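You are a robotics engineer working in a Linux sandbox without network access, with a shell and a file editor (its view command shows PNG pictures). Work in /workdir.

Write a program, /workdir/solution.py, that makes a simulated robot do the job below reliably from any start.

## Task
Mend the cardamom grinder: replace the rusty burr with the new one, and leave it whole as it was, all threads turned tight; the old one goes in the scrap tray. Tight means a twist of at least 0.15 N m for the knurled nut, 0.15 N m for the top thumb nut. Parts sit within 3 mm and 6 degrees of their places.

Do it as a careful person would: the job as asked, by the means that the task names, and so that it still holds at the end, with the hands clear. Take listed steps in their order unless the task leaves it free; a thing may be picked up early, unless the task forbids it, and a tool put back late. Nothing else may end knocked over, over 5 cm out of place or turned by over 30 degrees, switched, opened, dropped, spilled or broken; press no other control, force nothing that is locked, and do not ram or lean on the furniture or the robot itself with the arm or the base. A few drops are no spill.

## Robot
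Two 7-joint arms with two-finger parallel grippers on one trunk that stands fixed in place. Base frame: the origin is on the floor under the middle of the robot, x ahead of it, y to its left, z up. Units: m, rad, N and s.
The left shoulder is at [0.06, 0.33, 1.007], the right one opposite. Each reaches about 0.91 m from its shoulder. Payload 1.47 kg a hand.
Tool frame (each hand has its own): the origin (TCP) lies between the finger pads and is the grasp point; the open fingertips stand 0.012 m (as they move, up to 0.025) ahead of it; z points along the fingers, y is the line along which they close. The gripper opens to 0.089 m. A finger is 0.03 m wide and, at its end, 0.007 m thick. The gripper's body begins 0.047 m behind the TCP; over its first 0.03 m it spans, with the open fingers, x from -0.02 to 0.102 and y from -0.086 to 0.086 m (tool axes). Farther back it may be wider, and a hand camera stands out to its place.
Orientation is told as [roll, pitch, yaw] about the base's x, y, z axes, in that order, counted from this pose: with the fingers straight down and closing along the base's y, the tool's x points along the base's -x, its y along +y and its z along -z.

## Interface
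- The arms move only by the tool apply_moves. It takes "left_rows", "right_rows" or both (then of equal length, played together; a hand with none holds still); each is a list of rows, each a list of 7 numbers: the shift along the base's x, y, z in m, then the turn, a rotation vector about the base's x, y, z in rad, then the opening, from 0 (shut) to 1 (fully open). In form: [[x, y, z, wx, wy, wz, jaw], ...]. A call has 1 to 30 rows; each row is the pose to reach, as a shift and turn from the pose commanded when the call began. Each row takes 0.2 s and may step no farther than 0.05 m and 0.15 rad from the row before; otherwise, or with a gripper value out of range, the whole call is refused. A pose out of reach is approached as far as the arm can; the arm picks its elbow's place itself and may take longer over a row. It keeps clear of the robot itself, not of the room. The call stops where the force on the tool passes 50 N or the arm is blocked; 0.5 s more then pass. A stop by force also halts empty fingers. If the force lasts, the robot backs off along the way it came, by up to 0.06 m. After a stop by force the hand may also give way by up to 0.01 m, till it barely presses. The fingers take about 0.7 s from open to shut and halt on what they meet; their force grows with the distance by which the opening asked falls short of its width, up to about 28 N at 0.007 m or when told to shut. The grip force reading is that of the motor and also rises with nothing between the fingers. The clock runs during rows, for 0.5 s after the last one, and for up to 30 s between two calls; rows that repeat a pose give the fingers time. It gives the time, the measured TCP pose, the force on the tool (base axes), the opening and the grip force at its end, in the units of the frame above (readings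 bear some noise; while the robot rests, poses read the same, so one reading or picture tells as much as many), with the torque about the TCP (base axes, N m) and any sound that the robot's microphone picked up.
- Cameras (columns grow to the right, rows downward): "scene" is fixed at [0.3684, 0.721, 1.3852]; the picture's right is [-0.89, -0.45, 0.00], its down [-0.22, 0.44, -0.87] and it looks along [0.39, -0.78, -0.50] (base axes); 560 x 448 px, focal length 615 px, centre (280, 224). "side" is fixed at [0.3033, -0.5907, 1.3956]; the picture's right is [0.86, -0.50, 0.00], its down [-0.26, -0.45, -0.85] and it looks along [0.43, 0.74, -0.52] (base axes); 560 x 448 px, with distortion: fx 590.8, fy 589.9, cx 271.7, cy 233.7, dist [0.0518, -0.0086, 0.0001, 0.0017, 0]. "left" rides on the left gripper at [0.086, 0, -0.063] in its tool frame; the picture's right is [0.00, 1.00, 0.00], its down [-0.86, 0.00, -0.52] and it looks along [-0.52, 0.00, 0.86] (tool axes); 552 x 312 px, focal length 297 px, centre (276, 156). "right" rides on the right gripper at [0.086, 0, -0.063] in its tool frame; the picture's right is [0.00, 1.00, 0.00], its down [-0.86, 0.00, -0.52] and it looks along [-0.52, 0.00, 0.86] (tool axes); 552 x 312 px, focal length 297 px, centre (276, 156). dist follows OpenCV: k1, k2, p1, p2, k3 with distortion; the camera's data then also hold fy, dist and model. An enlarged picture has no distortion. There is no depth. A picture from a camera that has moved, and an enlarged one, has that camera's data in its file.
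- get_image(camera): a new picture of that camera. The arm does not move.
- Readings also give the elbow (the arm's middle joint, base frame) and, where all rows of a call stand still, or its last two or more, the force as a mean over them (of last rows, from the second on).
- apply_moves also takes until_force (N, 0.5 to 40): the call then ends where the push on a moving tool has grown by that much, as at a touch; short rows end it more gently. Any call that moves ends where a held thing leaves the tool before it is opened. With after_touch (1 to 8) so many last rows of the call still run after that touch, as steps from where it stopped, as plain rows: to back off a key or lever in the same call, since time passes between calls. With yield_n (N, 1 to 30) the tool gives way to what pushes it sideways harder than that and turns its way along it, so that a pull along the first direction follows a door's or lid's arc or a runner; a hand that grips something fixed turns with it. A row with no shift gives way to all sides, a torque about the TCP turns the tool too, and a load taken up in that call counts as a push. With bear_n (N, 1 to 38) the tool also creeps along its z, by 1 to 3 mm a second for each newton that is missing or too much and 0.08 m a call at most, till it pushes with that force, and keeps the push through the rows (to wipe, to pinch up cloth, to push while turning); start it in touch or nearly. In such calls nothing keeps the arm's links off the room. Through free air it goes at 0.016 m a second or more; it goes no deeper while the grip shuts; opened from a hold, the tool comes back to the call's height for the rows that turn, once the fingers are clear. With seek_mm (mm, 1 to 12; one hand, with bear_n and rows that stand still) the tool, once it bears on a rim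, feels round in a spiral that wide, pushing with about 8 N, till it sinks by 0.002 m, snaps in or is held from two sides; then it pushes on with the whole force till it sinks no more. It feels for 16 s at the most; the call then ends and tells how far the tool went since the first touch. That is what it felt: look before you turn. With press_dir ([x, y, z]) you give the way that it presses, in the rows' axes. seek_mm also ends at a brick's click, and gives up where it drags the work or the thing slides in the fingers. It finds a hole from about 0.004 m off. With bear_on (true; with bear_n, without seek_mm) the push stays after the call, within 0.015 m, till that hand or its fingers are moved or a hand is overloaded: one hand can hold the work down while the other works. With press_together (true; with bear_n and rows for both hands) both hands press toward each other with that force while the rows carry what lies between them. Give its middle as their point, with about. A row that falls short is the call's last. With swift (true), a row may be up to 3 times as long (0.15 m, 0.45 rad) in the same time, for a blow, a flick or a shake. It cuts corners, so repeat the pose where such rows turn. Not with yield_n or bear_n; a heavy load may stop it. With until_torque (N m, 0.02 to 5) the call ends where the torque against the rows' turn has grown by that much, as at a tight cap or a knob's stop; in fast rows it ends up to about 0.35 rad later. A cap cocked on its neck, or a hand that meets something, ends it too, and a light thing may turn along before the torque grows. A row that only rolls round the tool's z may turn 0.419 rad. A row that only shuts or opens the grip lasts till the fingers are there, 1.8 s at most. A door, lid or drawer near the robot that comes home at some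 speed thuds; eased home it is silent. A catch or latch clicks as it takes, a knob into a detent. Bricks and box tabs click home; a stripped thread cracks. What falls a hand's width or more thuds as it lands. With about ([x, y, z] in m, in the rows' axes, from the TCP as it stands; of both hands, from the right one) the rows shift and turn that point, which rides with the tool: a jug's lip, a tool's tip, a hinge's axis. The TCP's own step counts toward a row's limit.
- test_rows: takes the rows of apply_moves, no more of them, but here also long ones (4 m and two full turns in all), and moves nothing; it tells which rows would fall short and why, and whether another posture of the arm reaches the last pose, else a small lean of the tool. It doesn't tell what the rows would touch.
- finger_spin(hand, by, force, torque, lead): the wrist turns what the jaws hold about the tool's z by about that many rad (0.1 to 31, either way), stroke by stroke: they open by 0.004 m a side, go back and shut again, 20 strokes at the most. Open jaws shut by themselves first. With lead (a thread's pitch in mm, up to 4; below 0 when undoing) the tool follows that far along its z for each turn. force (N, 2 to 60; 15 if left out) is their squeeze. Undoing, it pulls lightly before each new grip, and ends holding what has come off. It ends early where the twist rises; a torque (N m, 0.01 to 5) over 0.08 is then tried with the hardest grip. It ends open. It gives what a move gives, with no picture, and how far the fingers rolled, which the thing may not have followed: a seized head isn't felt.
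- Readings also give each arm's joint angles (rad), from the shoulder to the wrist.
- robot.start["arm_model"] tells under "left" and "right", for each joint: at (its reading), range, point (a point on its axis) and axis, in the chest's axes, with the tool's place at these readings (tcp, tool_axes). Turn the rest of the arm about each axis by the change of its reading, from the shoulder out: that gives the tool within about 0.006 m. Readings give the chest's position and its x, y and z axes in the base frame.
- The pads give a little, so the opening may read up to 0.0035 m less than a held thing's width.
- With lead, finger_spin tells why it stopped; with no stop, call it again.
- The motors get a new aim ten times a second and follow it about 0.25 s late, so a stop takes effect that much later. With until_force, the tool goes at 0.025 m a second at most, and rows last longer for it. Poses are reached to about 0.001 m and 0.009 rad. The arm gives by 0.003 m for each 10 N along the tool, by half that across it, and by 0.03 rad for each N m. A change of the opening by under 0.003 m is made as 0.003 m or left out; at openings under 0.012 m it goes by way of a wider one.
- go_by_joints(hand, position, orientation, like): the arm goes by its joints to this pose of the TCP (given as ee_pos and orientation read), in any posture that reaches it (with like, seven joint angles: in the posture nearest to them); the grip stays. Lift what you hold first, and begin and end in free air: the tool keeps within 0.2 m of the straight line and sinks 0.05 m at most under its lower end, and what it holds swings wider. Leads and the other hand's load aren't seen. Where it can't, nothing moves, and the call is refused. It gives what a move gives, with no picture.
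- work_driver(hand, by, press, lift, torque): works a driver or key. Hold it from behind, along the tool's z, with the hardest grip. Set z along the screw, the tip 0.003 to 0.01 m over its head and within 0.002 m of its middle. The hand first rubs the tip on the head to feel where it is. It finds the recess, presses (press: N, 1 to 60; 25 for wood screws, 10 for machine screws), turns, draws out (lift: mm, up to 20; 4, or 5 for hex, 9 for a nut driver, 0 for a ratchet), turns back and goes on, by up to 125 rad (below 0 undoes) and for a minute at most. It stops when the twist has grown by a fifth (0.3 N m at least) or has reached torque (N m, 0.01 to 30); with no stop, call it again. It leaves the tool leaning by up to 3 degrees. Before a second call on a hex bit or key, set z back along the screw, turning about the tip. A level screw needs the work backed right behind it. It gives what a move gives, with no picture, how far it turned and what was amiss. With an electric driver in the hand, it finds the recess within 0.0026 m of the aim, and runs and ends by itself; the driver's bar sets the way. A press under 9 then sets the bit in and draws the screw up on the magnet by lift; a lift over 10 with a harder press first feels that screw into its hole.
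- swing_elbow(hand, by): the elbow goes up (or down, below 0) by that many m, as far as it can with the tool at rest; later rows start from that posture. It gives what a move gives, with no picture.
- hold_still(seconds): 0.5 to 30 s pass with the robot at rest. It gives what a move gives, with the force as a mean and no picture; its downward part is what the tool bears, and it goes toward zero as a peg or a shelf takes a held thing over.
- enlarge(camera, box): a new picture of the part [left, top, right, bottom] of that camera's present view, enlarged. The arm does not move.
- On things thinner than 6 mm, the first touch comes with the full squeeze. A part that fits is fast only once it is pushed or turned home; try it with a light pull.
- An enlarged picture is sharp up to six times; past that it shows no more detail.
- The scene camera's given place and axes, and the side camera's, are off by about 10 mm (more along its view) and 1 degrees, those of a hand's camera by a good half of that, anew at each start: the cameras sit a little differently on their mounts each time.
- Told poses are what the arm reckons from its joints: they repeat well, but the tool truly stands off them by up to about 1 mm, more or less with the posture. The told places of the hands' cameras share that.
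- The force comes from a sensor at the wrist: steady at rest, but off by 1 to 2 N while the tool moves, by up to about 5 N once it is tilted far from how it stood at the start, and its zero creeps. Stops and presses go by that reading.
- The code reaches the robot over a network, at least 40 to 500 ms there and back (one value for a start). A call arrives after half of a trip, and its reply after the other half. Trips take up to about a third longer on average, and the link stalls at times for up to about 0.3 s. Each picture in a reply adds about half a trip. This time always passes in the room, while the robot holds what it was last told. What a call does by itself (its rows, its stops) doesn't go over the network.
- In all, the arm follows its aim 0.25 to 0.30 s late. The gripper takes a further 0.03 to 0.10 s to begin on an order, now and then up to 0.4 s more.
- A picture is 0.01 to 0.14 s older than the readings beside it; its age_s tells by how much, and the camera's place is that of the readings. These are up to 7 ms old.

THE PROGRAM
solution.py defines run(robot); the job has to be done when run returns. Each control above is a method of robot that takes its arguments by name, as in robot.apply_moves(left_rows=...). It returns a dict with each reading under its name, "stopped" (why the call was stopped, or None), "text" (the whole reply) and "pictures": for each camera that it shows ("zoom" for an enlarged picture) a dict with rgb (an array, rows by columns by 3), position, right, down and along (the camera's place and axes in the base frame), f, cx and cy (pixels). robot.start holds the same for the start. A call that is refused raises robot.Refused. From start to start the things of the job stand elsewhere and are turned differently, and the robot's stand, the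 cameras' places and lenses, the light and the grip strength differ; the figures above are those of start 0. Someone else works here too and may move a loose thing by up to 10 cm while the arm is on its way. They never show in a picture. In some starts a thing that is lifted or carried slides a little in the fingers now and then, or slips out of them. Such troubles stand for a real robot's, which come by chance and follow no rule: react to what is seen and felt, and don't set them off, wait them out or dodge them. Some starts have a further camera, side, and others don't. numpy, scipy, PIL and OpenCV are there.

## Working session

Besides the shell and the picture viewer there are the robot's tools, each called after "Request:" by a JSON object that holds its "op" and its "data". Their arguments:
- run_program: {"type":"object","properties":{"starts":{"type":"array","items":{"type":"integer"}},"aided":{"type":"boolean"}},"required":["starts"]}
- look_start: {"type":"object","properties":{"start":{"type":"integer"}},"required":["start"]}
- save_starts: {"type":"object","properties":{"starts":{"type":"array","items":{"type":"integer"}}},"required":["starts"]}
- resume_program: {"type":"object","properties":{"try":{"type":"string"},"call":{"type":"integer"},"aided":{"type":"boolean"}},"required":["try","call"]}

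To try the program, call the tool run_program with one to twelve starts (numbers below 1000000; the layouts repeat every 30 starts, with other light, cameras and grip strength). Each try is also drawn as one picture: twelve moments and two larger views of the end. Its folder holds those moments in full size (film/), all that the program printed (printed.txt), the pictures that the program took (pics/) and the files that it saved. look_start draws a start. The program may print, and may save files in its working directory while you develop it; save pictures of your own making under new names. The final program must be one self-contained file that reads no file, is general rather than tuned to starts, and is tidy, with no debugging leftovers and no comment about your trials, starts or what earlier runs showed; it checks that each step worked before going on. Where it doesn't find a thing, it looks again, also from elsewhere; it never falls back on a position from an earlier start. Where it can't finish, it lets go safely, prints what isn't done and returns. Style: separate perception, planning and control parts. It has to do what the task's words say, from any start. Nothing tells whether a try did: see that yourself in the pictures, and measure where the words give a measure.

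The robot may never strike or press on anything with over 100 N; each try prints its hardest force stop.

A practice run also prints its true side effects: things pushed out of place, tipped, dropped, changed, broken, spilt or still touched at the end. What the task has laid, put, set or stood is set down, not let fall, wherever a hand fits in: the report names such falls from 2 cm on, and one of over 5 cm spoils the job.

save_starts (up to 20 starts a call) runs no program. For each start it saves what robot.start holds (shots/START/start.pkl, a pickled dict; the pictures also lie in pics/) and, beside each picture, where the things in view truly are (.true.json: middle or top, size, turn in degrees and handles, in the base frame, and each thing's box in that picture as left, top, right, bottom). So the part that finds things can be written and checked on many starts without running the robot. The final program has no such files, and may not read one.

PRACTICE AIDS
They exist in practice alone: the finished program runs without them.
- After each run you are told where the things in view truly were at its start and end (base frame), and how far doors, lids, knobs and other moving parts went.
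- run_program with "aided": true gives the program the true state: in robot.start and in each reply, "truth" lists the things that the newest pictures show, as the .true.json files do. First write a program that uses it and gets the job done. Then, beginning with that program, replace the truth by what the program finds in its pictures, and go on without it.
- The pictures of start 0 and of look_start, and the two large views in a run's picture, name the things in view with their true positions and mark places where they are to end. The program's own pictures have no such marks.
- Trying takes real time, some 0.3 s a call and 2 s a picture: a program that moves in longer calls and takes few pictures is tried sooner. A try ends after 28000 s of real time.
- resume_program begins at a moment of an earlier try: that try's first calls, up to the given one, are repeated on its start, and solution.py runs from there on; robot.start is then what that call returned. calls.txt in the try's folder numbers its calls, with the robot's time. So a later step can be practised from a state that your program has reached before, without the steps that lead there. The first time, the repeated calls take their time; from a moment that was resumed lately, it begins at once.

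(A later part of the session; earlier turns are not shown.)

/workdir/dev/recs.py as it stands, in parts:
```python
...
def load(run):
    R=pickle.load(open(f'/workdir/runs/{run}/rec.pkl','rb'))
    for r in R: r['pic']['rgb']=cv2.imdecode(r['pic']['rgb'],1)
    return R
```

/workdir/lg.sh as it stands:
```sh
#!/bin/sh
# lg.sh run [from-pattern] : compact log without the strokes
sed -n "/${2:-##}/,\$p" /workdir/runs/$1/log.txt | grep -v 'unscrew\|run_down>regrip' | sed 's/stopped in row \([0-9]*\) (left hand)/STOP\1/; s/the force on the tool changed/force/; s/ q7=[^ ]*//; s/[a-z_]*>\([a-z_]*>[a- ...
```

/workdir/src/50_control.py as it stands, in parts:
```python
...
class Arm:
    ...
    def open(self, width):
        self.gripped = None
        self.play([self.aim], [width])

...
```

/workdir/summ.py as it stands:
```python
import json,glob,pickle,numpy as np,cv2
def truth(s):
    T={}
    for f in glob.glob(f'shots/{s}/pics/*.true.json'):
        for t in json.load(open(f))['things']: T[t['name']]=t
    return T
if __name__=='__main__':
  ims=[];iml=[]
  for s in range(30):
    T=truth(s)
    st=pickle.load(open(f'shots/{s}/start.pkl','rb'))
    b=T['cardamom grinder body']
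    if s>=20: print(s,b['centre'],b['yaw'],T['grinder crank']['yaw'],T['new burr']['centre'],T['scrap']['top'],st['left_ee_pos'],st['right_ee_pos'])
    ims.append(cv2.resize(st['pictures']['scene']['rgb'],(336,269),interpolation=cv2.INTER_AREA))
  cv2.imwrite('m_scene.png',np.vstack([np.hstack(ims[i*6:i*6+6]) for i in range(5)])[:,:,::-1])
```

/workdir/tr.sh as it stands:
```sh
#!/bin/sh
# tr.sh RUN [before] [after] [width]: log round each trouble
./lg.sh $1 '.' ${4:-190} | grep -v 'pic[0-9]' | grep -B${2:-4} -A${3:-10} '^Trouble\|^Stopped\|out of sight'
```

Request:
{"op": "run_program", "data": {"starts": [102,103,104,105,106,107,108,109,110,111,112,113], "aided": true}}

```text
start 102: the program ran to its end; ended at 657 s after 362 calls; force stops 0; side effects: none; picture: runs/027_start102/film.png
truly, at the start (base frame, m): cardamom grinder body middle [0.692, 0.173, 0.82], turned -62.0 degrees; new burr middle [0.746, 0.028, 0.752], turned 100.0 degrees; grinding ring middle [0.692, 0.173, 0.816], turned -62.0 degrees; grinder hopper middle [0.692, 0.173, 0.842], turned -62.0 degrees; grinder crank middle [0.69, 0.143, 0.896], turned -92.0 degrees; knurled nut middle [0.692, 0.173, 0.876], turned -62.0 degrees; top thumb nut middle [0.692, 0.173, 0.903], turned -62.0 degrees; rusty burr middle [0.692, 0.173, 0.82], turned -62.0 degrees; scrap top [0.707, -0.074, 0.741], turned 23.0 degrees
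truly, at the end (base frame, m): cardamom grinder body middle [0.69, 0.174, 0.82], turned -63.0 degrees; new burr middle [0.691, 0.174, 0.82], turned 98.0 degrees; grinding ring middle [0.69, 0.173, 0.816], turned -98.0 degrees; grinder hopper middle [0.691, 0.174, 0.842], turned -62.0 degrees; grinder crank middle [0.69, 0.143, 0.896], turned -91.0 degrees; knurled nut middle [0.69, 0.174, 0.876], turned 79.0 degrees; top thumb nut middle [0.69, 0.174, 0.903], turned 88.0 degrees; rusty burr middle [0.707, -0.074, 0.756], turned -84.0 degrees; scrap top [0.707, -0.074, 0.741], turned 23.0 degrees; clean tag middle [0.61, -0.408, 0.767], turned 0.0 degrees; dry tag middle [0.61, -0.368, 0.767], turned 0.0 degrees
Trouble with the grinding ring: the jaws did not close on it.
The knurled nut is tight: 0.57 N m.
The thumb nut is tight: 0.24 N m.
The grinder is mended.
t =657.0

start 103: the program ran to its end; ended at 647 s after 345 calls; force stops 0; side effects: none; picture: runs/027_start103/film.png
truly, at the start (base frame, m): cardamom grinder body middle [0.66, 0.075, 0.82], turned -49.0 degrees; new burr middle [0.588, -0.11, 0.752], turned -88.0 degrees; grinding ring middle [0.66, 0.075, 0.816], turned -49.0 degrees; grinder hopper middle [0.66, 0.075, 0.842], turned -49.0 degrees; grinder crank middle [0.666, 0.045, 0.896], turned -79.0 degrees; knurled nut middle [0.66, 0.075, 0.876], turned -49.0 degrees; top thumb nut middle [0.66, 0.075, 0.903], turned -49.0 degrees; rusty burr middle [0.66, 0.075, 0.82], turned -49.0 degrees; scrap top [0.668, -0.105, 0.741], turned -173.0 degrees
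truly, at the end (base frame, m): cardamom grinder body middle [0.66, 0.075, 0.82], turned -49.0 degrees; new burr middle [0.66, 0.075, 0.82], turned -89.0 degrees; grinding ring middle [0.661, 0.074, 0.816], turned -49.0 degrees; grinder hopper middle [0.66, 0.074, 0.842], turned -49.0 degrees; grinder crank middle [0.667, 0.045, 0.896], turned -77.0 degrees; knurled nut middle [0.66, 0.075, 0.876], turned 86.0 degrees; top thumb nut middle [0.66, 0.075, 0.903], turned 82.0 degrees; rusty burr middle [0.667, -0.103, 0.756], turned -61.0 degrees; scrap top [0.668, -0.105, 0.741], turned -173.0 degrees; dry tag middle [0.56, -0.468, 0.767], turned 0.0 degrees; clean tag middle [0.56, -0.508, 0.767], turned 0.0 degrees; tag block middle [0.56, -0.488, 0.735], turned -90.0 degrees
The knurled nut is tight: 0.61 N m.
The thumb nut is tight: 0.24 N m.
The grinder is mended.
t =646.6

start 104: the program ran to its end; ended at 866 s after 373 calls; force stops 0; side effects: none; picture: runs/027_start104/film.png
truly, at the start (base frame, m): cardamom grinder body middle [0.659, 0.142, 0.82], turned -68.0 degrees; new burr middle [0.58, -0.015, 0.752], turned -92.0 degrees; grinding ring middle [0.659, 0.142, 0.816], turned -68.0 degrees; grinder hopper middle [0.659, 0.142, 0.842], turned -68.0 degrees; grinder crank middle [0.655, 0.112, 0.896], turned -98.0 degrees; knurled nut middle [0.659, 0.142, 0.876], turned -68.0 degrees; top thumb nut middle [0.659, 0.142, 0.903], turned -68.0 degrees; rusty burr middle [0.659, 0.142, 0.82], turned -68.0 degrees; scrap top [0.684, -0.041, 0.741], turned 35.0 degrees; small tea glass middle [0.56, 0.455, 0.764], turned -90.0 degrees
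truly, at the end (base frame, m): cardamom grinder body middle [0.658, 0.141, 0.82], turned -69.0 degrees; new burr middle [0.659, 0.141, 0.82], turned -87.0 degrees; grinding ring middle [0.658, 0.141, 0.816], turned -64.0 degrees; grinder hopper middle [0.658, 0.141, 0.842], turned 111.0 degrees; grinder crank middle [0.654, 0.111, 0.896], turned -100.0 degrees; knurled nut middle [0.658, 0.141, 0.876], turned 57.0 degrees; top thumb nut middle [0.658, 0.141, 0.903], turned 74.0 degrees; rusty burr middle [0.683, -0.04, 0.756], turned -87.0 degrees; scrap top [0.684, -0.041, 0.741], turned 35.0 degrees; clean tag middle [0.56, -0.408, 0.767], turned 0.0 degrees; dry tag middle [0.56, -0.368, 0.767], turned 0.0 degrees; tag block middle [0.56, -0.388, 0.735], turned -90.0 degrees
Trouble with the crank: it left the fingers.
The knurled nut is tight: 0.53 N m.
The thumb nut is tight: 0.23 N m.
The grinder is mended.
t =865.6

start 105: the program ran to its end; ended at 655 s after 349 calls; force stops 0; side effects: none; picture: runs/027_start105/film.png
truly, at the start (base frame, m): cardamom grinder body middle [0.66, 0.153, 0.82], turned -98.0 degrees; new burr middle [0.64, -0.004, 0.752], turned -57.0 degrees; grinding ring middle [0.66, 0.153, 0.816], turned -98.0 degrees; grinder hopper middle [0.66, 0.153, 0.842], turned -98.0 degrees; grinder crank middle [0.642, 0.129, 0.896], turned -128.0 degrees; knurled nut middle [0.66, 0.153, 0.876], turned -98.0 degrees; top thumb nut middle [0.66, 0.153, 0.903], turned -98.0 degrees; rusty burr middle [0.66, 0.153, 0.82], turned -98.0 degrees; scrap top [0.751, -0.038, 0.741], turned -94.0 degrees
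truly, at the end (base frame, m): cardamom grinder body middle [0.66, 0.152, 0.82], turned -99.0 degrees; new burr middle [0.66, 0.152, 0.82], turned -59.0 degrees; grinding ring middle [0.66, 0.152, 0.816], turned -98.0 degrees; grinder hopper middle [0.661, 0.152, 0.842], turned -99.0 degrees; grinder crank middle [0.641, 0.129, 0.896], turned -131.0 degrees; knurled nut middle [0.66, 0.152, 0.876], turned 22.0 degrees; top thumb nut middle [0.66, 0.152, 0.903], turned 35.0 degrees; rusty burr middle [0.751, -0.04, 0.756], turned -116.0 degrees; scrap top [0.751, -0.039, 0.741], turned -94.0 degrees; clean tag middle [0.61, -0.358, 0.767], turned 0.0 degrees
The knurled nut is tight: 0.46 N m.
The thumb nut is tight: 0.24 N m.
The grinder is mended.
t =654.5

start 106: the program ran to its end; ended at 766 s after 388 calls; force stops 0; side effects: none; picture: runs/027_start106/film.png
truly, at the start (base frame, m): cardamom grinder body middle [0.699, 0.116, 0.82], turned -108.0 degrees; new burr middle [0.68, -0.042, 0.752], turned 28.0 degrees; grinding ring middle [0.699, 0.116, 0.816], turned -108.0 degrees; grinder hopper middle [0.699, 0.116, 0.842], turned -108.0 degrees; grinder crank middle [0.676, 0.096, 0.896], turned -138.0 degrees; knurled nut middle [0.699, 0.116, 0.876], turned -108.0 degrees; top thumb nut middle [0.699, 0.116, 0.903], turned -108.0 degrees; rusty burr middle [0.699, 0.116, 0.82], turned -108.0 degrees; scrap top [0.784, -0.076, 0.741], turned -87.0 degrees; small tea glass middle [0.61, 0.455, 0.764], turned -90.0 degrees
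truly, at the end (base frame, m): cardamom grinder body middle [0.697, 0.116, 0.82], turned -109.0 degrees; new burr middle [0.697, 0.116, 0.82], turned 29.0 degrees; grinding ring middle [0.698, 0.116, 0.816], turned -109.0 degrees; grinder hopper middle [0.697, 0.116, 0.842], turned -109.0 degrees; grinder crank middle [0.674, 0.096, 0.896], turned -138.0 degrees; knurled nut middle [0.697, 0.116, 0.876], turned 76.0 degrees; top thumb nut middle [0.697, 0.116, 0.903], turned 61.0 degrees; rusty burr middle [0.783, -0.074, 0.756], turned -126.0 degrees; scrap top [0.784, -0.076, 0.741], turned -87.0 degrees; clean tag middle [0.61, -0.408, 0.767], turned 0.0 degrees; dry tag middle [0.61, -0.368, 0.767], turned 0.0 degrees; tag block middle [0.61, -0.388, 0.735], turned -90.0 degrees
Trouble with the hopper: it left the fingers.
The knurled nut is tight: 0.56 N m.
The thumb nut is tight: 0.24 N m.
The grinder is mended.
t =766.3

start 107: the program ran to its end; ended at 308 s after 176 calls; force stops 0; side effects: cm nut on the floor; picture: runs/027_start107/film.png
truly, at the start (base frame, m): cardamom grinder body middle [0.693, 0.242, 0.82], turned -74.0 degrees; new burr middle [0.628, -0.024, 0.752], turned 64.0 degrees; grinding ring middle [0.693, 0.242, 0.816], turned -74.0 degrees; grinder hopper middle [0.693, 0.242, 0.842], turned -74.0 degrees; grinder crank middle [0.685, 0.212, 0.896], turned -104.0 degrees; knurled nut middle [0.693, 0.242, 0.876], turned -74.0 degrees; top thumb nut middle [0.693, 0.242, 0.903], turned -74.0 degrees; rusty burr middle [0.693, 0.242, 0.82], turned -74.0 degrees; scrap top [0.748, -0.022, 0.741], turned -92.0 degrees; small tea glass middle [0.61, 0.505, 0.764], turned -90.0 degrees; small tea glass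 middle [0.61, 0.59, 0.764], turned -90.0 degrees; small tea glass middle [0.7, 0.505, 0.764], turned -90.0 degrees; small tea glass middle [0.7, 0.59, 0.764], turned -90.0 degrees; carrier stem middle [0.795, 0.5, 0.82], turned -90.0 degrees
truly, at the end (base frame, m): cardamom grinder body middle [0.693, 0.242, 0.82], turned -74.0 degrees; new burr middle [0.628, -0.024, 0.752], turned 64.0 degrees; grinding ring middle [0.693, 0.241, 0.816], turned -74.0 degrees; grinder hopper middle [0.702, 0.099, 0.766], turned -18.0 degrees; grinder crank middle [0.664, 0.371, 0.752], turned 0.0 degrees; knurled nut middle [0.76, 0.376, 0.742], turned 176.0 degrees; top thumb nut middle [0.56, 0.034, 0.011], turned 10.0 degrees; rusty burr middle [0.693, 0.241, 0.82], turned -74.0 degrees; scrap top [0.748, -0.022, 0.741], turned -92.0 degrees; clean tag middle [0.61, -0.358, 0.767], turned 0.0 degrees; dry tag middle [0.61, -0.318, 0.767], turned 0.0 degrees; tag block middle [0.61, -0.338, 0.735], turned -90.0 degrees
Trouble with the thumb nut: it left the fingers.
The thumb nut is out of sight.
Stopped: the thumb nut is nowhere to be seen.
Not done: scrap the rusty burr, fit the new burr, fit the grinding ring, fit the hopper, fit the knurled nut, t =307.8

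start 108: the program ran to its end; ended at 764 s after 369 calls; force stops 0; side effects: none; picture: runs/027_start108/film.png
truly, at the start (base frame, m): cardamom grinder body middle [0.708, 0.252, 0.82], turned -133.0 degrees; new burr middle [0.778, 0.08, 0.752], turned -34.0 degrees; grinding ring middle [0.708, 0.252, 0.816], turned -133.0 degrees; grinder hopper middle [0.708, 0.252, 0.842], turned -133.0 degrees; grinder crank middle [0.679, 0.243, 0.896], turned -163.0 degrees; knurled nut middle [0.708, 0.252, 0.876], turned -133.0 degrees; top thumb nut middle [0.708, 0.252, 0.903], turned -133.0 degrees; rusty burr middle [0.708, 0.252, 0.82], turned -133.0 degrees; scrap top [0.693, -0.001, 0.741], turned -4.0 degrees; scrap tray middle [0.693, -0.001, 0.748], turned -4.0 degrees
truly, at the end (base frame, m): cardamom grinder body middle [0.702, 0.248, 0.82], turned -134.0 degrees; new burr middle [0.702, 0.248, 0.82], turned -30.0 degrees; grinding ring middle [0.702, 0.248, 0.816], turned -139.0 degrees; grinder hopper middle [0.702, 0.249, 0.842], turned 45.0 degrees; grinder crank middle [0.673, 0.24, 0.896], turned -164.0 degrees; knurled nut middle [0.702, 0.248, 0.876], turned -92.0 degrees; top thumb nut middle [0.702, 0.248, 0.903], turned 21.0 degrees; rusty burr middle [0.694, 0.001, 0.756], turned -149.0 degrees; scrap top [0.694, -0.001, 0.741], turned -4.0 degrees; clean tag middle [0.61, -0.358, 0.767], turned 0.0 degrees; dry tag middle [0.61, -0.318, 0.767], turned 0.0 degrees; tag block middle [0.61, -0.338, 0.735], turned -90.0 degrees
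Trouble with the knurled nut: the jaws did not close on it.
The knurled nut is tight: 0.55 N m.
The thumb nut is tight: 0.22 N m.
The grinder is mended.
t =763.7

start 109: the program ran to its end; ended at 734 s after 357 calls; force stops 0; side effects: none; picture: runs/027_start109/film.png
truly, at the start (base frame, m): cardamom grinder body middle [0.657, 0.162, 0.82], turned -92.0 degrees; new burr middle [0.686, 0.286, 0.752], turned -72.0 degrees; grinding ring middle [0.657, 0.162, 0.816], turned -92.0 degrees; grinder hopper middle [0.657, 0.162, 0.842], turned -92.0 degrees; grinder crank middle [0.641, 0.137, 0.896], turned -122.0 degrees; knurled nut middle [0.657, 0.162, 0.876], turned -92.0 degrees; top thumb nut middle [0.657, 0.162, 0.903], turned -92.0 degrees; rusty burr middle [0.657, 0.162, 0.82], turned -92.0 degrees; scrap top [0.695, 0.021, 0.741], turned -90.0 degrees; small tea glass middle [0.56, 0.555, 0.764], turned -90.0 degrees
truly, at the end (base frame, m): cardamom grinder body middle [0.659, 0.162, 0.82], turned -92.0 degrees; new burr middle [0.659, 0.162, 0.82], turned -62.0 degrees; grinding ring middle [0.659, 0.163, 0.816], turned -91.0 degrees; grinder hopper middle [0.659, 0.162, 0.842], turned -93.0 degrees; grinder crank middle [0.644, 0.137, 0.896], turned -122.0 degrees; knurled nut middle [0.659, 0.162, 0.876], turned -165.0 degrees; top thumb nut middle [0.659, 0.162, 0.903], turned 58.0 degrees; rusty burr middle [0.695, 0.021, 0.756], turned -67.0 degrees; scrap top [0.695, 0.021, 0.741], turned -90.0 degrees; clean tag middle [0.56, -0.308, 0.767], turned 0.0 degrees
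Trouble with the knurled nut: the jaws did not close on it.
The knurled nut is tight: 0.56 N m.
The thumb nut is tight: 0.26 N m.
The grinder is mended.
t =733.5

start 110: the program ran to its end; ended at 623 s after 337 calls; force stops 0; side effects: none; picture: runs/027_start110/film.png
truly, at the start (base frame, m): cardamom grinder body middle [0.648, 0.074, 0.82], turned -48.0 degrees; new burr middle [0.589, -0.166, 0.752], turned -90.0 degrees; grinding ring middle [0.648, 0.074, 0.816], turned -48.0 degrees; grinder hopper middle [0.648, 0.074, 0.842], turned -48.0 degrees; grinder crank middle [0.654, 0.044, 0.896], turned -78.0 degrees; knurled nut middle [0.648, 0.074, 0.876], turned -48.0 degrees; top thumb nut middle [0.648, 0.074, 0.903], turned -48.0 degrees; rusty burr middle [0.648, 0.074, 0.82], turned -48.0 degrees; scrap top [0.704, -0.085, 0.741], turned 87.0 degrees; dry tag middle [0.56, -0.468, 0.767], turned 0.0 degrees; scrap tray middle [0.704, -0.085, 0.748], turned 87.0 degrees
truly, at the end (base frame, m): cardamom grinder body middle [0.648, 0.074, 0.82], turned -48.0 degrees; new burr middle [0.648, 0.073, 0.82], turned -91.0 degrees; grinding ring middle [0.649, 0.073, 0.816], turned -48.0 degrees; grinder hopper middle [0.649, 0.073, 0.842], turned -48.0 degrees; grinder crank middle [0.654, 0.044, 0.896], turned -79.0 degrees; knurled nut middle [0.648, 0.074, 0.876], turned 81.0 degrees; top thumb nut middle [0.648, 0.074, 0.903], turned 104.0 degrees; rusty burr middle [0.705, -0.083, 0.756], turned -60.0 degrees; scrap top [0.705, -0.085, 0.741], turned 87.0 degrees; clean tag middle [0.56, -0.508, 0.767], turned 0.0 degrees; dry tag middle [0.56, -0.468, 0.767], turned 0.0 degrees; tag block middle [0.56, -0.488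, 0.735], turned -90.0 degrees
The knurled nut is tight: 0.58 N m.
The thumb nut is tight: 0.21 N m.
The grinder is mended.
t =623.1

start 111: the program ran to its end; ended at 728 s after 351 calls; force stops 0; side effects: none; picture: runs/027_start111/film.png
truly, at the start (base frame, m): cardamom grinder body middle [0.645, 0.072, 0.82], turned -105.0 degrees; new burr middle [0.639, -0.057, 0.752], turned -115.0 degrees; grinding ring middle [0.645, 0.072, 0.816], turned -105.0 degrees; grinder hopper middle [0.645, 0.072, 0.842], turned -105.0 degrees; grinder crank middle [0.623, 0.05, 0.896], turned -135.0 degrees; knurled nut middle [0.645, 0.072, 0.876], turned -105.0 degrees; top thumb nut middle [0.645, 0.072, 0.903], turned -105.0 degrees; rusty burr middle [0.645, 0.072, 0.82], turned -105.0 degrees; scrap top [0.743, -0.129, 0.741], turned -92.0 degrees; small tea glass middle [0.61, 0.405, 0.764], turned -90.0 degrees
truly, at the end (base frame, m): cardamom grinder body middle [0.645, 0.072, 0.82], turned -106.0 degrees; new burr middle [0.645, 0.072, 0.82], turned -137.0 degrees; grinding ring middle [0.645, 0.072, 0.816], turned -105.0 degrees; grinder hopper middle [0.645, 0.072, 0.842], turned 73.0 degrees; grinder crank middle [0.623, 0.051, 0.896], turned -137.0 degrees; knurled nut middle [0.645, 0.072, 0.876], turned 25.0 degrees; top thumb nut middle [0.645, 0.072, 0.903], turned 43.0 degrees; rusty burr middle [0.742, -0.127, 0.756], turned -114.0 degrees; scrap top [0.742, -0.129, 0.741], turned -92.0 degrees; dry tag middle [0.61, -0.418, 0.767], turned 0.0 degrees; clean tag middle [0.61, -0.458, 0.767], turned 0.0 degrees; tag block middle [0.61, -0.438, 0.735], turned -90.0 degrees
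The knurled nut is tight: 0.58 N m.
The thumb nut is tight: 0.22 N m.
The grinder is mended.
t =727.8

start 112: the program ran to its end; ended at 727 s after 351 calls; force stops 0; side effects: none; picture: runs/027_start112/film.png
truly, at the start (base frame, m): cardamom grinder body middle [0.669, 0.088, 0.82], turned -105.0 degrees; new burr middle [0.685, -0.076, 0.752], turned -169.0 degrees; grinding ring middle [0.669, 0.088, 0.816], turned -105.0 degrees; grinder hopper middle [0.669, 0.088, 0.842], turned -105.0 degrees; grinder crank middle [0.647, 0.067, 0.896], turned -135.0 degrees; knurled nut middle [0.669, 0.088, 0.876], turned -105.0 degrees; top thumb nut middle [0.669, 0.088, 0.903], turned -105.0 degrees; rusty burr middle [0.669, 0.088, 0.82], turned -105.0 degrees; scrap top [0.77, -0.12, 0.741], turned -92.0 degrees
truly, at the end (base frame, m): cardamom grinder body middle [0.671, 0.087, 0.82], turned -106.0 degrees; new burr middle [0.672, 0.087, 0.82], turned 180.0 degrees; grinding ring middle [0.672, 0.087, 0.816], turned -100.0 degrees; grinder hopper middle [0.672, 0.087, 0.842], turned 75.0 degrees; grinder crank middle [0.65, 0.066, 0.896], turned -136.0 degrees; knurled nut middle [0.671, 0.087, 0.876], turned 73.0 degrees; top thumb nut middle [0.671, 0.087, 0.903], turned 44.0 degrees; rusty burr middle [0.77, -0.121, 0.756], turned -119.0 degrees; scrap top [0.77, -0.12, 0.741], turned -92.0 degrees; clean tag middle [0.61, -0.458, 0.767], turned 0.0 degrees; dry tag middle [0.61, -0.418, 0.767], turned 0.0 degrees; tag block middle [0.61, -0.438, 0.735], turned -90.0 degrees
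The knurled nut is tight: 0.59 N m.
The thumb nut is tight: 0.22 N m.
The grinder is mended.
t =726.6

start 113: the program ran to its end; ended at 422 s after 212 calls; force stops 0; side effects: none; picture: runs/027_start113/film.png
truly, at the start (base frame, m): cardamom grinder body middle [0.62, 0.125, 0.82], turned -76.0 degrees; new burr middle [0.605, -0.011, 0.752], turned -50.0 degrees; grinding ring middle [0.62, 0.125, 0.816], turned -76.0 degrees; grinder hopper middle [0.62, 0.125, 0.842], turned -76.0 degrees; grinder crank middle [0.612, 0.096, 0.896], turned -106.0 degrees; knurled nut middle [0.62, 0.125, 0.876], turned -76.0 degrees; top thumb nut middle [0.62, 0.125, 0.903], turned -76.0 degrees; rusty burr middle [0.62, 0.125, 0.82], turned -76.0 degrees; scrap top [0.711, -0.03, 0.741], turned -109.0 degrees; small tea glass middle [0.56, 0.455, 0.764], turned -90.0 degrees
truly, at the end (base frame, m): cardamom grinder body middle [0.619, 0.125, 0.82], turned -76.0 degrees; new burr middle [0.62, 0.125, 0.82], turned -89.0 degrees; grinding ring middle [0.62, 0.125, 0.816], turned -75.0 degrees; grinder hopper middle [0.685, 0.271, 0.766], turned 0.0 degrees; grinder crank middle [0.747, 0.203, 0.752], turned 1.0 degrees; knurled nut middle [0.603, 0.318, 0.742], turned 133.0 degrees; top thumb nut middle [0.555, -0.022, 0.747], turned 101.0 degrees; rusty burr middle [0.71, -0.031, 0.756], turned -93.0 degrees; scrap top [0.711, -0.03, 0.741], turned -109.0 degrees; clean tag middle [0.56, -0.408, 0.767], turned 0.0 degrees; dry tag middle [0.56, -0.368, 0.767], turned 0.0 degrees; tag block middle [0.56, -0.388, 0.735], turned -90.0 degrees; blue work board middle [0.659, 0.101, 0.731], turned -88.0 degrees
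Trouble with the hopper: the arm does not reach that far.
Trouble with the hopper: the arm does not reach that far.
Trouble with the hopper: the arm does not reach that far.
Trouble with the hopper: the arm does not reach that far.
Trouble with the hopper: the arm does not reach that far.
Stopped: the hopper gave trouble again and again.
Stopped: the arm does not reach that far.
Not done: fit the hopper, fit the knurled nut, fit the crank, fit the thumb nut.
t =422.3
```

```bash
cd /workdir; ./lg.sh 027_start113 '## fit hopper' 210 | grep -v 'pic[0-9]' | head -30; ./lg.sh 027_start113 '## remove hopper' 210 | grep -v 'pic[0-9]' | head -24
```

```text
## fit hopper call 189
 pick (array([.684 .27 .801]) np.float64(-.0) .0 .02 True)
 ~ body e=[ .4 -.9 -.8] yaw=-76.5/-76.0 tilt=.1/0 
 ~ grinding ring stack e=[-.5 -.6 -.2] yaw=-20.8/-75.0 tilt=3.4/0 [-.9 .5 68.6]
190 t=393.2 pick_up>travel r7 p=[.6643 .2283 .8683] F=[-.1 .9 -.3] Mz=-.03 w=.0331 
191 t=394.2 pick_up>travel r2 p=[.6641 .2284 .8686] F=[-.3 .9 -.6] Mz=-.04 w=.0331 
Trouble with the hopper: the arm does not reach that far.
192 t=395.4 recover>open r1 p=[.6641 .2284 .8687] F=[-.4 .8 -.5] Mz=-.04 w=.0464 
193 t=398.5 overviews>travel r10 p=[.5644 .1199 1.1627] F=[-.1 .9 -.4] Mz=-.07 w=.0888 
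194 t=399.5 overviews>travel r2 p=[.563 .1197 1.1665] F=[.0 1.2 -.7] Mz=-.1 w=.0888 
Trouble with the hopper: the arm does not reach that far.
195 t=400.5 recover>open r1 p=[.5629 .1191 1.1661] F=[-.1 1.1 -.8] Mz=-.09 w=.0888 
196 t=402.9 sight_on_shaft>travel r11 p=[.5933 .1226 .9896] F=[.0 1.1 -.6] Mz=-.03 w=.0324 
197 t=403.9 sight_on_shaft>travel r5 p=[.5933 .1225 .9888] F=[.1 1.0 -.1] Mz=-.03 w=.0324 
Trouble with the hopper: the arm does not reach that far.
198 t=405.1 recover>open r1 p=[.5933 .1224 .9888] F=[.2 .8 -.2] Mz=-.03 w=.0456 
199 t=406.2 sight_on_shaft>travel r5 p=[.5922 .1224 .9855] F=[.0 1.0 -.4] Mz=-.03 w=.0324 
200 t=407.2 sight_on_shaft>travel r5 p=[.592 .1225 .9844] F=[-.2 .9 -.6] Mz=-.03 w=.0324 
Trouble with the hopper: the arm does not reach that far.
201 t=408.4 recover>open r1 p=[.5919 .1224 .9845] F=[-.2 .7 -.3] Mz=-.02 w=.0456 
202 t=409.6 sight_on_shaft>travel r5 p=[.5911 .1227 .9803] F=[-.2 .6 -.5] Mz=-.01 w=.0324 
203 t=410.6 sight_on_shaft>travel r5 p=[.5906 .1222 .9794] F=[.2 .6 -.4] Mz=-.03 w=.0324 
Trouble with the hopper: the arm does not reach that far.
204 t=411.8 recover>open r1 p=[.5908 .1226 .9793] F=[.2 .7 -.5] Mz=-.03 w=.0456 
205 t=413.4 sight_on_shaft>travel r5 p=[.5898 .123 .9765] F=[-.2 .8 -.5] Mz=-.03 w=.0324 
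206 t=414.4 sight_on_shaft>travel r5 p=[.59 .1231 .9754] F=[-.1 .9 -.2] Mz=-.03 w=.0324 
Trouble with the hopper: the arm does not reach that far.
207 t=415.9 recover>open r1 p=[.5896 .1232 .9752] F=[.0 .6 -.5] Mz=-.02 w=.0456 
208 t=416.9 sight_on_shaft>travel r5 p=[.5896 .1231 .9741] F=[.1 .6 -.4] Mz=-.02 w=.0324 
209 t=418.0 sight_on_shaft>travel r5 p=[.5887 .1235 .9732] F=[.2 .3 -.5] Mz=-.02 w=.0324 
## remove hopper call 112
 ~ knurled nut e=[-.7 -1.3 -.7] yaw=.3/133.0 tilt=.2/0 
113 t=261.0 sight_on_shaft>travel r11 p=[.621 .1253 .9436] F=[-.6 .9 -.4] Mz=.01 w=.0331 
 track sup=.94 n=526
 track sup=.98 n=246
 ~ body e=[-.8 -1.1 -.9] yaw=-76.5/-76.0 tilt=.1/0 
 ~ hopper stack e=[-.7 -.9 -1. ] yaw=-76.4/-76.0 tilt=.1/0 [-. . 76.]
115 t=262.7 take_off>reach_down r2 p=[.6208 .1255 .9] F=[.1 .9 .0] Mz=.0 w=.0331 
116 t=265.1 reach_down>lower r8 p=[.6209 .1254 .8778] F=[.2 .8 .0] Mz=.0 w=.0331 
117 t=266.3 take_off>shut_on r1 p=[.6209 .1254 .8779] F=[.0 .8 -.2] Mz=.0 w=.0199 
 ~ load hopper [ .3 .1 65.3] e=[-.3 -.9 -1. ] yaw=-76.4/-76.0 tilt=.1/0
118 t=268.9 remove>take_off r9 p=[.6201 .1248 .9748] F=[-.2 1.4 -2.2] Mz=.0 w=.0199 opper[.62 .125 .939]y-76t0 
 pick (array([ .6 -.014 .785]) np.float64(.42) .66 .018000000000000002 True)
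 plan_parking Spot(foot=array([.6831 .2704 .7362]) yaw=np.float64(.0))
119 t=273.2 set_down>travel r13 p=[.6641 .2713 .865] F=[-.6 .3 -1.8] Mz=.01 w=.0199 opper[.664 .271 .829]y0t0 cpu=.9
 track sup=.97 n=94
 ground_flaws 0
 ~ load hopper [ .3 .1 64.9] e=[-1. -.9 -1.3] yaw=-.1/.0 tilt=.8/0
121 t=275.1 set_down>travel r3 p=[.6844 .2707 .8147] F=[-.2 .8 -1.5] Mz=-.01 w=.0199 opper[.685 .271 .779]y0t1 
122 t=277.1 set_down>lower r6 p=[.6841 .2708 .8022] F=[.1 1.3 -1.8] Mz=.0 w=.0199 opper[.685 .271 .766]y0t0 STOP6: force 
123 t=278.4 let_go>open r1 p=[.6841 .2708 .8027] F=[-.2 1.3 -.3] Mz=.0 w=.0324 
 ~ hopper e=[-1.8 -.4 -.8] yaw=-.3/.0 tilt=.0/0 
124 t=279.6 set_down>rise r2 p=[.6831 .2709 .8523] F=[-.5 .8 -.8] Mz=-.01 w=.0324 
 track sup=.99 n=249
```

```bash
cd /workdir && ./tr.sh 027_start107 7 3; for s in 102 108 109; do echo == $s; ./tr.sh 027_start$s 6 1; done
```

```text
42 t=47.8 take_off>reach_down r1 p=[.6923 .2405 .941] F=[-.4 .2 .2] Mz=.01 w=.0368 
43 t=50.1 reach_down>lower r8 p=[.6922 .2403 .919] F=[-.5 .7 .2] Mz=.01 w=.0368 
 ~ load thumb nut [-.7 -. 27.6] e=[-. 1.3 -.8] yaw=136.6/-119.0 tilt=.0/0
63 t=119.4 remove>take_off r1 p=[.6928 .2415 .937] F=[.0 .5 -.9] Mz=-.01 w=.0236 b nut[.693 .242 .921]y-119t0 
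 pick (array([ .623 -.021 .786]) np.float64(-.24) .66 .018000000000000002 True)
 plan_parking Spot(foot=array([.6241 .093 .7362]) yaw=np.float64(-.3141592653589793))
64 t=123.2 set_down>travel r22 p=[.6603 .1883 .9507] F=[.0 .3 -.1] Mz=-.01 w=.0 b nut[.373 .023 .161]y-84t3 heard: thud STOP8: the held thing left the tool; cpu=1.4
Trouble with the thumb nut: it left the fingers.
65 t=124.6 recover>open r1 p=[.6607 .1883 .9508] F=[-.5 .3 -.3] Mz=.0 w=.0368 b nut[.56 .035 .011]y9t178 heard: thud 
66 t=127.8 sight_on_shaft>travel r12 p=[.6924 .2408 .9453] F=[.1 .2 -.1] Mz=-.01 w=.0368 b nut[.56 .034 .011]y10t180 
 track sup=.79 n=570
--
 track sup=.00 n=0
 find_loose sup=.67 n=15
 ~ body e=[ .1 1. -.8] yaw=-74.0/-74.0 tilt=.0/0 
88 t=146.2 overviews>travel r10 p=[.5589 -.0305 1.0877] F=[.1 .5 -.1] Mz=-.04 w=.0888 cpu=.8
 track sup=.68 n=149
 track sup=1.00 n=59
 find_loose sup=.44 n=27
The thumb nut is out of sight.
## remove crank call 92
 ~ body e=[-1.8 .8 -.8] yaw=-73.3/-74.0 tilt=.0/0 
93 t=152.1 sight_on_shaft>travel r16 p=[.6918 .2419 .9443] F=[-.7 .4 .0] Mz=.01 w=.0352 cpu=.9
--
170 t=301.3 overviews>travel r10 p=[.5579 -.0297 1.088] F=[.1 .7 -.4] Mz=-.06 w=.0884 cpu=.9
 track sup=.70 n=197
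 track sup=1.00 n=59
 track sup=.00 n=0
 track sup=.00 n=0
 track sup=.95 n=276
 find_loose sup=.77 n=26
Stopped: the thumb nut is nowhere to be seen.
 ~ body e=[-.9 -.2 -.8] yaw=-73.7/-74.0 tilt=.0/0 
175 t=304.8 withdraw>open r1 p=[.5576 -.031 1.0885] F=[.0 .5 -.2] Mz=-.05 w=.0884 cpu=.8
176 t=307.8 withdraw>travel r7 p=[.5885 .1685 1.2383] F=[-.1 .9 .1] Mz=-.07 w=.0884 
== 102
176 t=318.4 pick_up>travel r6 p=[.8045 .0586 .8339] F=[.4 1.0 1.1] Mz=-.08 w=.058 
 track sup=.88 n=126
 ~ grinding ring e=[ . -1.2 -1.3] yaw=4.1/-29.0 tilt=1.0/0 
178 t=319.5 pick_up>reach_down r2 p=[.8048 .0579 .7891] F=[-.1 1.4 .8] Mz=-.1 w=.058 ring[.737 .045 .748]y-28t0 
179 t=321.1 reach_down>lower r5 p=[.8043 .058 .7749] F=[.0 1.1 .6] Mz=-.08 w=.058 ring[.721 .043 .748]y-28t0 
180 t=322.3 pick_up>shut_on r1 p=[.8043 .058 .7751] F=[-.1 1.2 .5] Mz=-.09 w=.0 
Trouble with the grinding ring: the jaws did not close on it.
181 t=323.6 recover>open r1 p=[.8043 .058 .775] F=[-.2 1.1 .5] Mz=-.08 w=.058 
== 108
215 t=458.8 pick_up>travel r21 p=[.6131 .1806 .8306] F=[.8 -.3 -.1] Mz=.01 w=.0456 
 track sup=.96 n=92
 ~ knurled nut e=[ .3 -.5 -1. ] yaw=-108.1/-84.0 tilt=.3/0 
217 t=460.1 pick_up>reach_down r2 p=[.6137 .1809 .7735] F=[.6 -.7 .2] Mz=.01 w=.0456 d nut[.597 .101 .742]y-80t0 
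218 t=461.6 reach_down>lower r4 p=[.6138 .1814 .7622] F=[.9 -.1 .4] Mz=.01 w=.0456 d nut[.594 .09 .742]y-81t0 
219 t=462.9 pick_up>shut_on r1 p=[.6139 .1813 .7623] F=[.9 -.2 .5] Mz=.02 w=.0 
Trouble with the knurled nut: the jaws did not close on it.
220 t=464.2 recover>open r1 p=[.6139 .1813 .7623] F=[.8 -.1 .3] Mz=.02 w=.046 
== 109
206 t=419.9 pick_up>travel r13 p=[.6825 .3598 .832] F=[-.1 -.1 -.2] Mz=.01 w=.0456 
 track sup=.95 n=92
 ~ knurled nut e=[ .9 .2 -.4] yaw=.5/158.0 tilt=.2/0 
208 t=421.4 pick_up>reach_down r2 p=[.6823 .3593 .7747] F=[-.3 -.3 1.2] Mz=.0 w=.0456 d nut[.755 .366 .742]y155t0 
209 t=422.9 reach_down>lower r4 p=[.6822 .3588 .7639] F=[-.5 -.1 .3] Mz=.01 w=.0456 d nut[.761 .367 .742]y155t0 
210 t=424.2 pick_up>shut_on r1 p=[.6822 .3588 .764] F=[-.4 -.1 .3] Mz=.01 w=.0 
Trouble with the knurled nut: the jaws did not close on it.
211 t=425.6 recover>open r1 p=[.6822 .3588 .764] F=[-.5 -.1 .3] Mz=.01 w=.0456 
```

```bash
cd /workdir && sed -n '183,192p' runs/027_start113/calls.txt | cut -c1-200; grep -n 'q7=' runs/027_start113/log.txt | sed -n '/^[0-9]*:1[5-9][0-9] /p' | sed 's/^[0-9]*://; s/, / /g; s/ F=.*w=[0-9.]*//; s/[a-z_]*>\([a-z_]*>[a-z_]* \)/\1/' | cut -c1-110 | head -40; python3 - <<'E'
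import pickle,glob
s=pickle.load(open(glob.glob('/workdir/shots/0/start.pkl')[0],'rb'))
print([j['range'] for j in s['arm_model']['left']['joints']] if 'joints' in s['arm_model']['left'] else s['arm_model']['left'])
E
```

```text
183 377.6 s apply_moves
184 384.4 s apply_moves
185 386.4 s apply_moves
186 387.7 s apply_moves
187 388.9 s apply_moves
188 390.3 s apply_moves
189 390.6 s enlarge
190 393.2 s apply_moves
191 394.2 s apply_moves
192 395.4 s apply_moves
150 t=319.4 set_down>travel r3 p=[0.7064 -0.0278 0.8015] q7=0.079  burr[0.71 -0.03 0.768]y-92t0 
151 t=321.5 set_down>lower r6 p=[0.7068 -0.0282 0.7902] q7=0.08  burr[0.71 -0.031 0.757]y-93t0 stopped in row 
152 t=322.7 scrap>let_go>open r1 p=[0.7067 -0.0282 0.79] q7=0.08  burr[0.71 -0.031 0.756]y-93t0 
153 t=324.1 set_down>rise r2 p=[0.7064 -0.0278 0.8408] q7=0.063 
155 t=328.1 pick_up>travel r8 p=[0.6013 -0.0124 0.836] q7=1.354 
157 t=330.5 pick_up>reach_down r2 p=[0.6003 -0.0143 0.8017] q7=1.384 
158 t=332.5 fit>reach_down>lower r6 p=[0.6005 -0.0142 0.7866] q7=1.396 
159 t=333.7 pick_up>shut_on r1 p=[0.6003 -0.0138 0.7872] q7=1.395  burr[0.606 -0.012 0.753]y-45t0 
160 t=335.3 fit>pick_up r4 p=[0.5998 -0.0141 0.8371] q7=1.358  burr[0.605 -0.012 0.802]y-45t0 
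161 t=338.2 put_on>travel r10 p=[0.6148 0.126 0.9688] q7=-0.096  burr[0.62 0.124 0.934]y-89t0 
163 t=339.6 fit>put_on r1 p=[0.6153 0.1264 0.9584] q7=-0.126  burr[0.621 0.124 0.924]y-89t0 
164 t=342.8 fit>slide_down>lower r30 p=[0.6158 0.1264 0.9283] q7=-0.227  burr[0.621 0.125 0.894]y-89t0 stopped
166 t=344.5 fit>slide_down>lower r26 p=[0.6158 0.126 0.9287] q7=-0.227 stopped in row 3 (left hand): the force
168 t=357.1 fit>slide_down>seek r2 p=[0.6139 0.1268 0.8547] q7=-0.379  body[0.619 0.125 0.82]y-76t0  burr[0.62
169 t=358.5 fit>slide_down>lower r1 p=[0.6141 0.1269 0.8547] q7=-0.377  burr[0.62 0.125 0.82]y-89t0 stopped in
170 t=359.7 fit>let_go>open r1 p=[0.6141 0.1269 0.8547] q7=-0.377 
171 t=361.4 fit>rise r4 p=[0.6146 0.1273 0.9472] q7=-0.185 
172 t=362.4 sight_on_shaft>travel r1 p=[0.6173 0.1257 0.9457] q7=-0.147 
174 t=364.1 fit>travel>rise r1 p=[0.6171 0.1255 0.9466] q7=-0.145 
175 t=366.4 pick_up>travel r5 p=[0.5729 0.2492 0.8349] q7=-1.302 
177 t=368.1 pick_up>reach_down r2 p=[0.5718 0.2485 0.7892] q7=-1.281 
178 t=369.9 fit>reach_down>lower r5 p=[0.5718 0.2493 0.7756] q7=-1.269 
179 t=371.8 pick_up>shut_on r1 p=[0.5719 0.2492 0.7757] q7=-1.271 
180 t=373.4 fit>pick_up r4 p=[0.5717 0.2487 0.8252] q7=-1.304  ring[0.575 0.248 0.798]y-73t0 
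181 t=376.1 put_on>travel r9 p=[0.616 0.1261 0.9561] q7=-2.236  ring[0.619 0.125 0.928]y-75t0 
183 t=377.6 fit>put_on r1 p=[0.6171 0.1259 0.946] q7=-2.208  ring[0.62 0.125 0.918]y-75t0 
184 t=384.4 fit>slide_down>lower r30 p=[0.617 0.1263 0.8553] q7=-1.799  ring[0.62 0.126 0.827]y-75t0 
185 t=386.4 fit>slide_down>lower r5 p=[0.6166 0.1256 0.8437] q7=-1.709  ring[0.62 0.125 0.816]y-75t0 stopped i
186 t=387.7 fit>let_go>open r1 p=[0.6167 0.1254 0.8438] q7=-1.752 
187 t=388.9 fit>rise r2 p=[0.6172 0.1261 0.8787] q7=-1.963 
188 t=390.3 sight_on_shaft>travel r2 p=[0.6155 0.1258 0.9456] q7=-2.208 
190 t=393.2 pick_up>travel r7 p=[0.6643 0.2283 0.8683] q7=-2.827 
191 t=394.2 pick_up>travel r2 p=[0.6641 0.2284 0.8686] q7=-2.827 
192 t=395.4 recover>open r1 p=[0.6641 0.2284 0.8687] q7=-2.827 
193 t=398.5 recover>overviews>travel r10 p=[0.5644 0.1199 1.1627] q7=-2.525 
194 t=399.5 recover>overviews>travel r2 p=[0.563 0.1197 1.1665] q7=-2.52 
195 t=400.5 recover>open r1 p=[0.5629 0.1191 1.1661] q7=-2.505 
196 t=402.9 sight_on_shaft>travel r11 p=[0.5933 0.1226 0.9896] q7=-3.049 
197 t=403.9 sight_on_shaft>travel r5 p=[0.5933 0.1225 0.9888] q7=-3.056 
198 t=405.1 recover>open r1 p=[0.5933 0.1224 0.9888] q7=-3.056 
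{'at': [1.00566, -0.66549, -0.35919, 2.00381, -0.22305, 1.76662, -2.4672], 'range': [[-3.05433, 3.05433], [-2.02458, 2.05949], [-3.05433, 3.05433], [-0.05236, 3.15905], [-3.05433, 3.05433], [-1.65806, 3.10669], [-3.05433, 3.05433]], 'point': [[0.06, 0.33, 0.0], [0.06, 0.33, 0.0], [-0.0369, 0.4828, 0.2305], [-0.0006, 0.46, 0.2608], [0.261, 0.2729, 0.4016], [0.261, 0.2729, 0.4016], [0.3204, 0.2254, 0.3047]], 'axis': [[0.0, 0.0, -1.0], [0.8446, 0.5355, 0.0], [0.3307, -0.5215, -0.7866], [0.6426, 0.7348, -0.2171], [-0.7661, 0.6125, -0.1947], [0.6244, 0.7811, -0.0001], [-0.0001, 0.0002, 1.0]], 'slides': [False, False, False, False, False, False, False], 'tcp': [0.3204, 0.2253, 0.1549], 'tool_axes': [[-1.0, -0.0001, -0.0001], [-0.0001, 1.0, -0.0002], [0.0001, -0.0002, -1.0]]}
```

```bash
cd /workdir && cat dev/kin.py | head -50; for s in 102 103 104 105 106 108 109 110 111 112 113; do echo -n "$s: "; grep 'q7=' runs/027_start$s/log.txt | grep -v 'unscrew\|run_down\|tighten\|regrip' | grep 'put_on>travel\|remove>take_off r\|scrap>take_off r' | sed 's/.*q7=\([^ ]*\).*/\1/' | cut -c1-4 | tr '\n' ' '; echo; done
```

```text
import numpy as np,pickle,sys
sys.path.insert(0,'/workdir')
from summ import truth
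st=pickle.load(open('/workdir/shots/0/start.pkl','rb'))
m=st['arm_model']['left']; P=np.array(m['point'])
print([np.linalg.norm(P[3]-P[0]),np.linalg.norm(P[4]-P[3])])
def ext(p,lean,sh=(0.06,0.33,1.007)):
    r=np.hypot(p[0]-sh[0],p[1]-sh[1])-0.076*np.cos(lean)-0.247*np.sin(lean)
    z=p[2]+0.247*np.cos(lean)-0.076*np.sin(lean)-sh[2]
    return np.hypot(r,z)
for s in range(30):
    T=truth(s);c=T['top thumb nut']['centre'];b=T['new burr']['centre'];t=T['scrap']['top']
    R=(0.06,-0.33,1.007)
    print(s,'nut %.3f hop %.3f'%(ext([*c[:2],0.94],0),ext([*c[:2],0.98],0)),'burr L0 %.3f L20 %.3f L30 %.3f R0 %.3f'%(ext([*b[:2],0.78],0),ext([*b[:2],0.78],.35),ext([*b[:2],0.78],.52),ext([*b[:2],0.78],0,R)),'tray L20 %.3f L30 %.3f R0 %.3f'%(ext([*t[:2],0.79],.35),ext([*t[:2],0.79],.52),ext([*t[:2],0.79],0,R)), 'burr rel',np.round(np.array(b[:2])-c[:2],3))
102: 2.54 -1.1 2.52 -0.6 0.26 0.24 0.17 0.19 -0.7 0.07 -1.1 0.04 
103: 2.54 -0.8 2.52 -0.3 0.14 0.17 0.14 0.20 -0.3 0.08 -0.7 0.07 
104: 2.52 -1.1 2.51 -0.6 0.35 0.31 0.20 0.26 -0.6 0.16 -1.0 0.16 
105: 2.52 -1.7 2.50 -1.2 0.19 0.17 0.05 0.09 -1.2 0.04 -1.6 0.06 
106: 2.58 -1.8 2.56 -1.3 0.38 0.30 0.24 0.25 -1.3 0.11 -1.7 0.10 
108: 2.55 -2.4 2.52 0.99 0.15 0.12 0.06 0.05 0.93 0.10 -2.1 0.09 
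109: 2.51 -1.4 2.48 -1.0 0.45 0.42 0.43 0.50 -1.0 0.13 -1.5 0.08 
110: 2.53 -0.7 2.51 -0.3 0.18 0.17 0.09 0.08 -0.3 0.04 -0.9 0.04 
111: 2.52 -1.6 2.51 -1.2 0.31 0.27 0.13 0.09 0.14 -1.2 0.07 -1.6 0.05 
112: 2.53 -1.7 2.54 -1.2 0.22 0.18 0.16 0.13 -1.3 0.07 -1.6 0.04 
113: 2.55 -1.3 2.54 -0.8 0.09 0.10 -0.0 -2.2 
```

```bash
cd /workdir && for s in 104 106; do echo == $s; ./tr.sh 027_start$s 5 16 170 | grep -v 'track sup'; done; grep -h 'load ' runs/02[67]_*/log.txt | awk '{$1="";print}' | sed 's/ e=.*//' | tr -d '[]' | awk '{n=$2; z=$NF; c[n]++; if(!(n in lo)||z<lo[n])lo[n]=z; if(z>hi[n])hi[n]=z} END{for(k in c)print k,c[k],lo[k],hi[k]}'
```

```text
== 104
80 t=182.3 set_down>travel r15 p=[.6081 .2776 .8268] F=[.4 .2 -.5] Mz=.0 w=.022 crank[.641 .276 .812]y-1t2 cpu=1.4
 ground_flaws 0
 ~ load crank [ .5 . 26.7] e=[-.4 1. 3.1] yaw=-.1/-1.0 tilt=1.2/2
82 t=184.7 set_down>travel r3 p=[.6288 .2783 .7768] F=[.0 -.1 .6] Mz=.0 w=.0 crank[.655 .274 .752]y-4t0 STOP3: the held thing left the tool; 
Trouble with the crank: it left the fingers.
83 t=186.3 recover>open r1 p=[.6286 .2785 .7769] F=[.2 .1 .2] Mz=.0 w=.0348 
84 t=187.6 recover>rise r1 p=[.6287 .2786 .7985] F=[.1 .3 .0] Mz=.0 w=.0348 
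85 t=191.6 sight_on_shaft>travel r14 p=[.6587 .1431 .9456] F=[.1 .2 .1] Mz=.01 w=.0348 
 ~ body e=[-2.1 .2 .1] yaw=-67.3/-68.0 tilt=.2/0 
87 t=196.4 overviews>travel r14 p=[.5561 .108 1.2377] F=[.2 .3 -.9] Mz=-.02 w=.0889 
 find_loose sup=.95 n=97
 pick (array([.621 .276 .764]) np.float64(-.06) .0 .022 True)
 pick (array([.621 .276 .764]) np.float64(-.06) .0 .022 True)
 ~ body e=[-3.1 .7 -.2] yaw=-67.4/-68.0 tilt=.0/0 
 ~ crank e=[-4. -.1 -.2] yaw=-3.2/-4.0 tilt=.0/0 
== 106
190 t=366.2 pick_up>reach_down r1 p=[.6498 .2689 .823] F=[-.9 -.6 -.5] Mz=.01 w=.0323 
191 t=368.5 reach_down>lower r8 p=[.65 .2684 .8018] F=[-.4 -.7 .3] Mz=.01 w=.0323 
192 t=369.8 pick_up>shut_on r1 p=[.65 .2685 .8018] F=[-.9 -.4 .2] Mz=.02 w=.0201 
 ~ load hopper [-.1 .2 65.2] e=[ .5 -.5 -.9] yaw=.1/.0 tilt=.0/0
193 t=371.2 fit>pick_up r4 p=[.6501 .2688 .8516] F=[-.5 -.6 .0] Mz=.0 w=.0 opper[.645 .279 .766]y10t0 STOP4: the held thing left the tool; 
Trouble with the hopper: it left the fingers.
194 t=372.5 recover>open r1 p=[.6501 .2687 .8516] F=[-.5 -.6 .0] Mz=.0 w=.0327 
195 t=376.4 sight_on_shaft>travel r15 p=[.6966 .1156 .9445] F=[-.5 -1.0 .0] Mz=.01 w=.0327 
 ~ body e=[ .3 -1. -1.1] yaw=-108.1/-108.0 tilt=.1/0 
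197 t=381.4 overviews>travel r15 p=[.6092 .1117 1.2377] F=[-.5 -.1 .3] Mz=.01 w=.0884 
 find_loose sup=.94 n=276
 pick (array([.645 .278 .801]) np.float64(.18) .0 .02 True)
 ~ body e=[ .8 -.6 -1. ] yaw=-108.3/-108.0 tilt=.0/0 
 ~ hopper e=[ .1 -1.4 -1. ] yaw=10.5/10.0 tilt=.0/0 
new 41 40.8 44.2
hopper 59 62.1 68.3
grinding 65 28.1 35.5
thumb 58 25.1 30.7
knurled 56 24.6 28.2
crank 60 25.7 27.5
rusty 28 41.4 43.9
```

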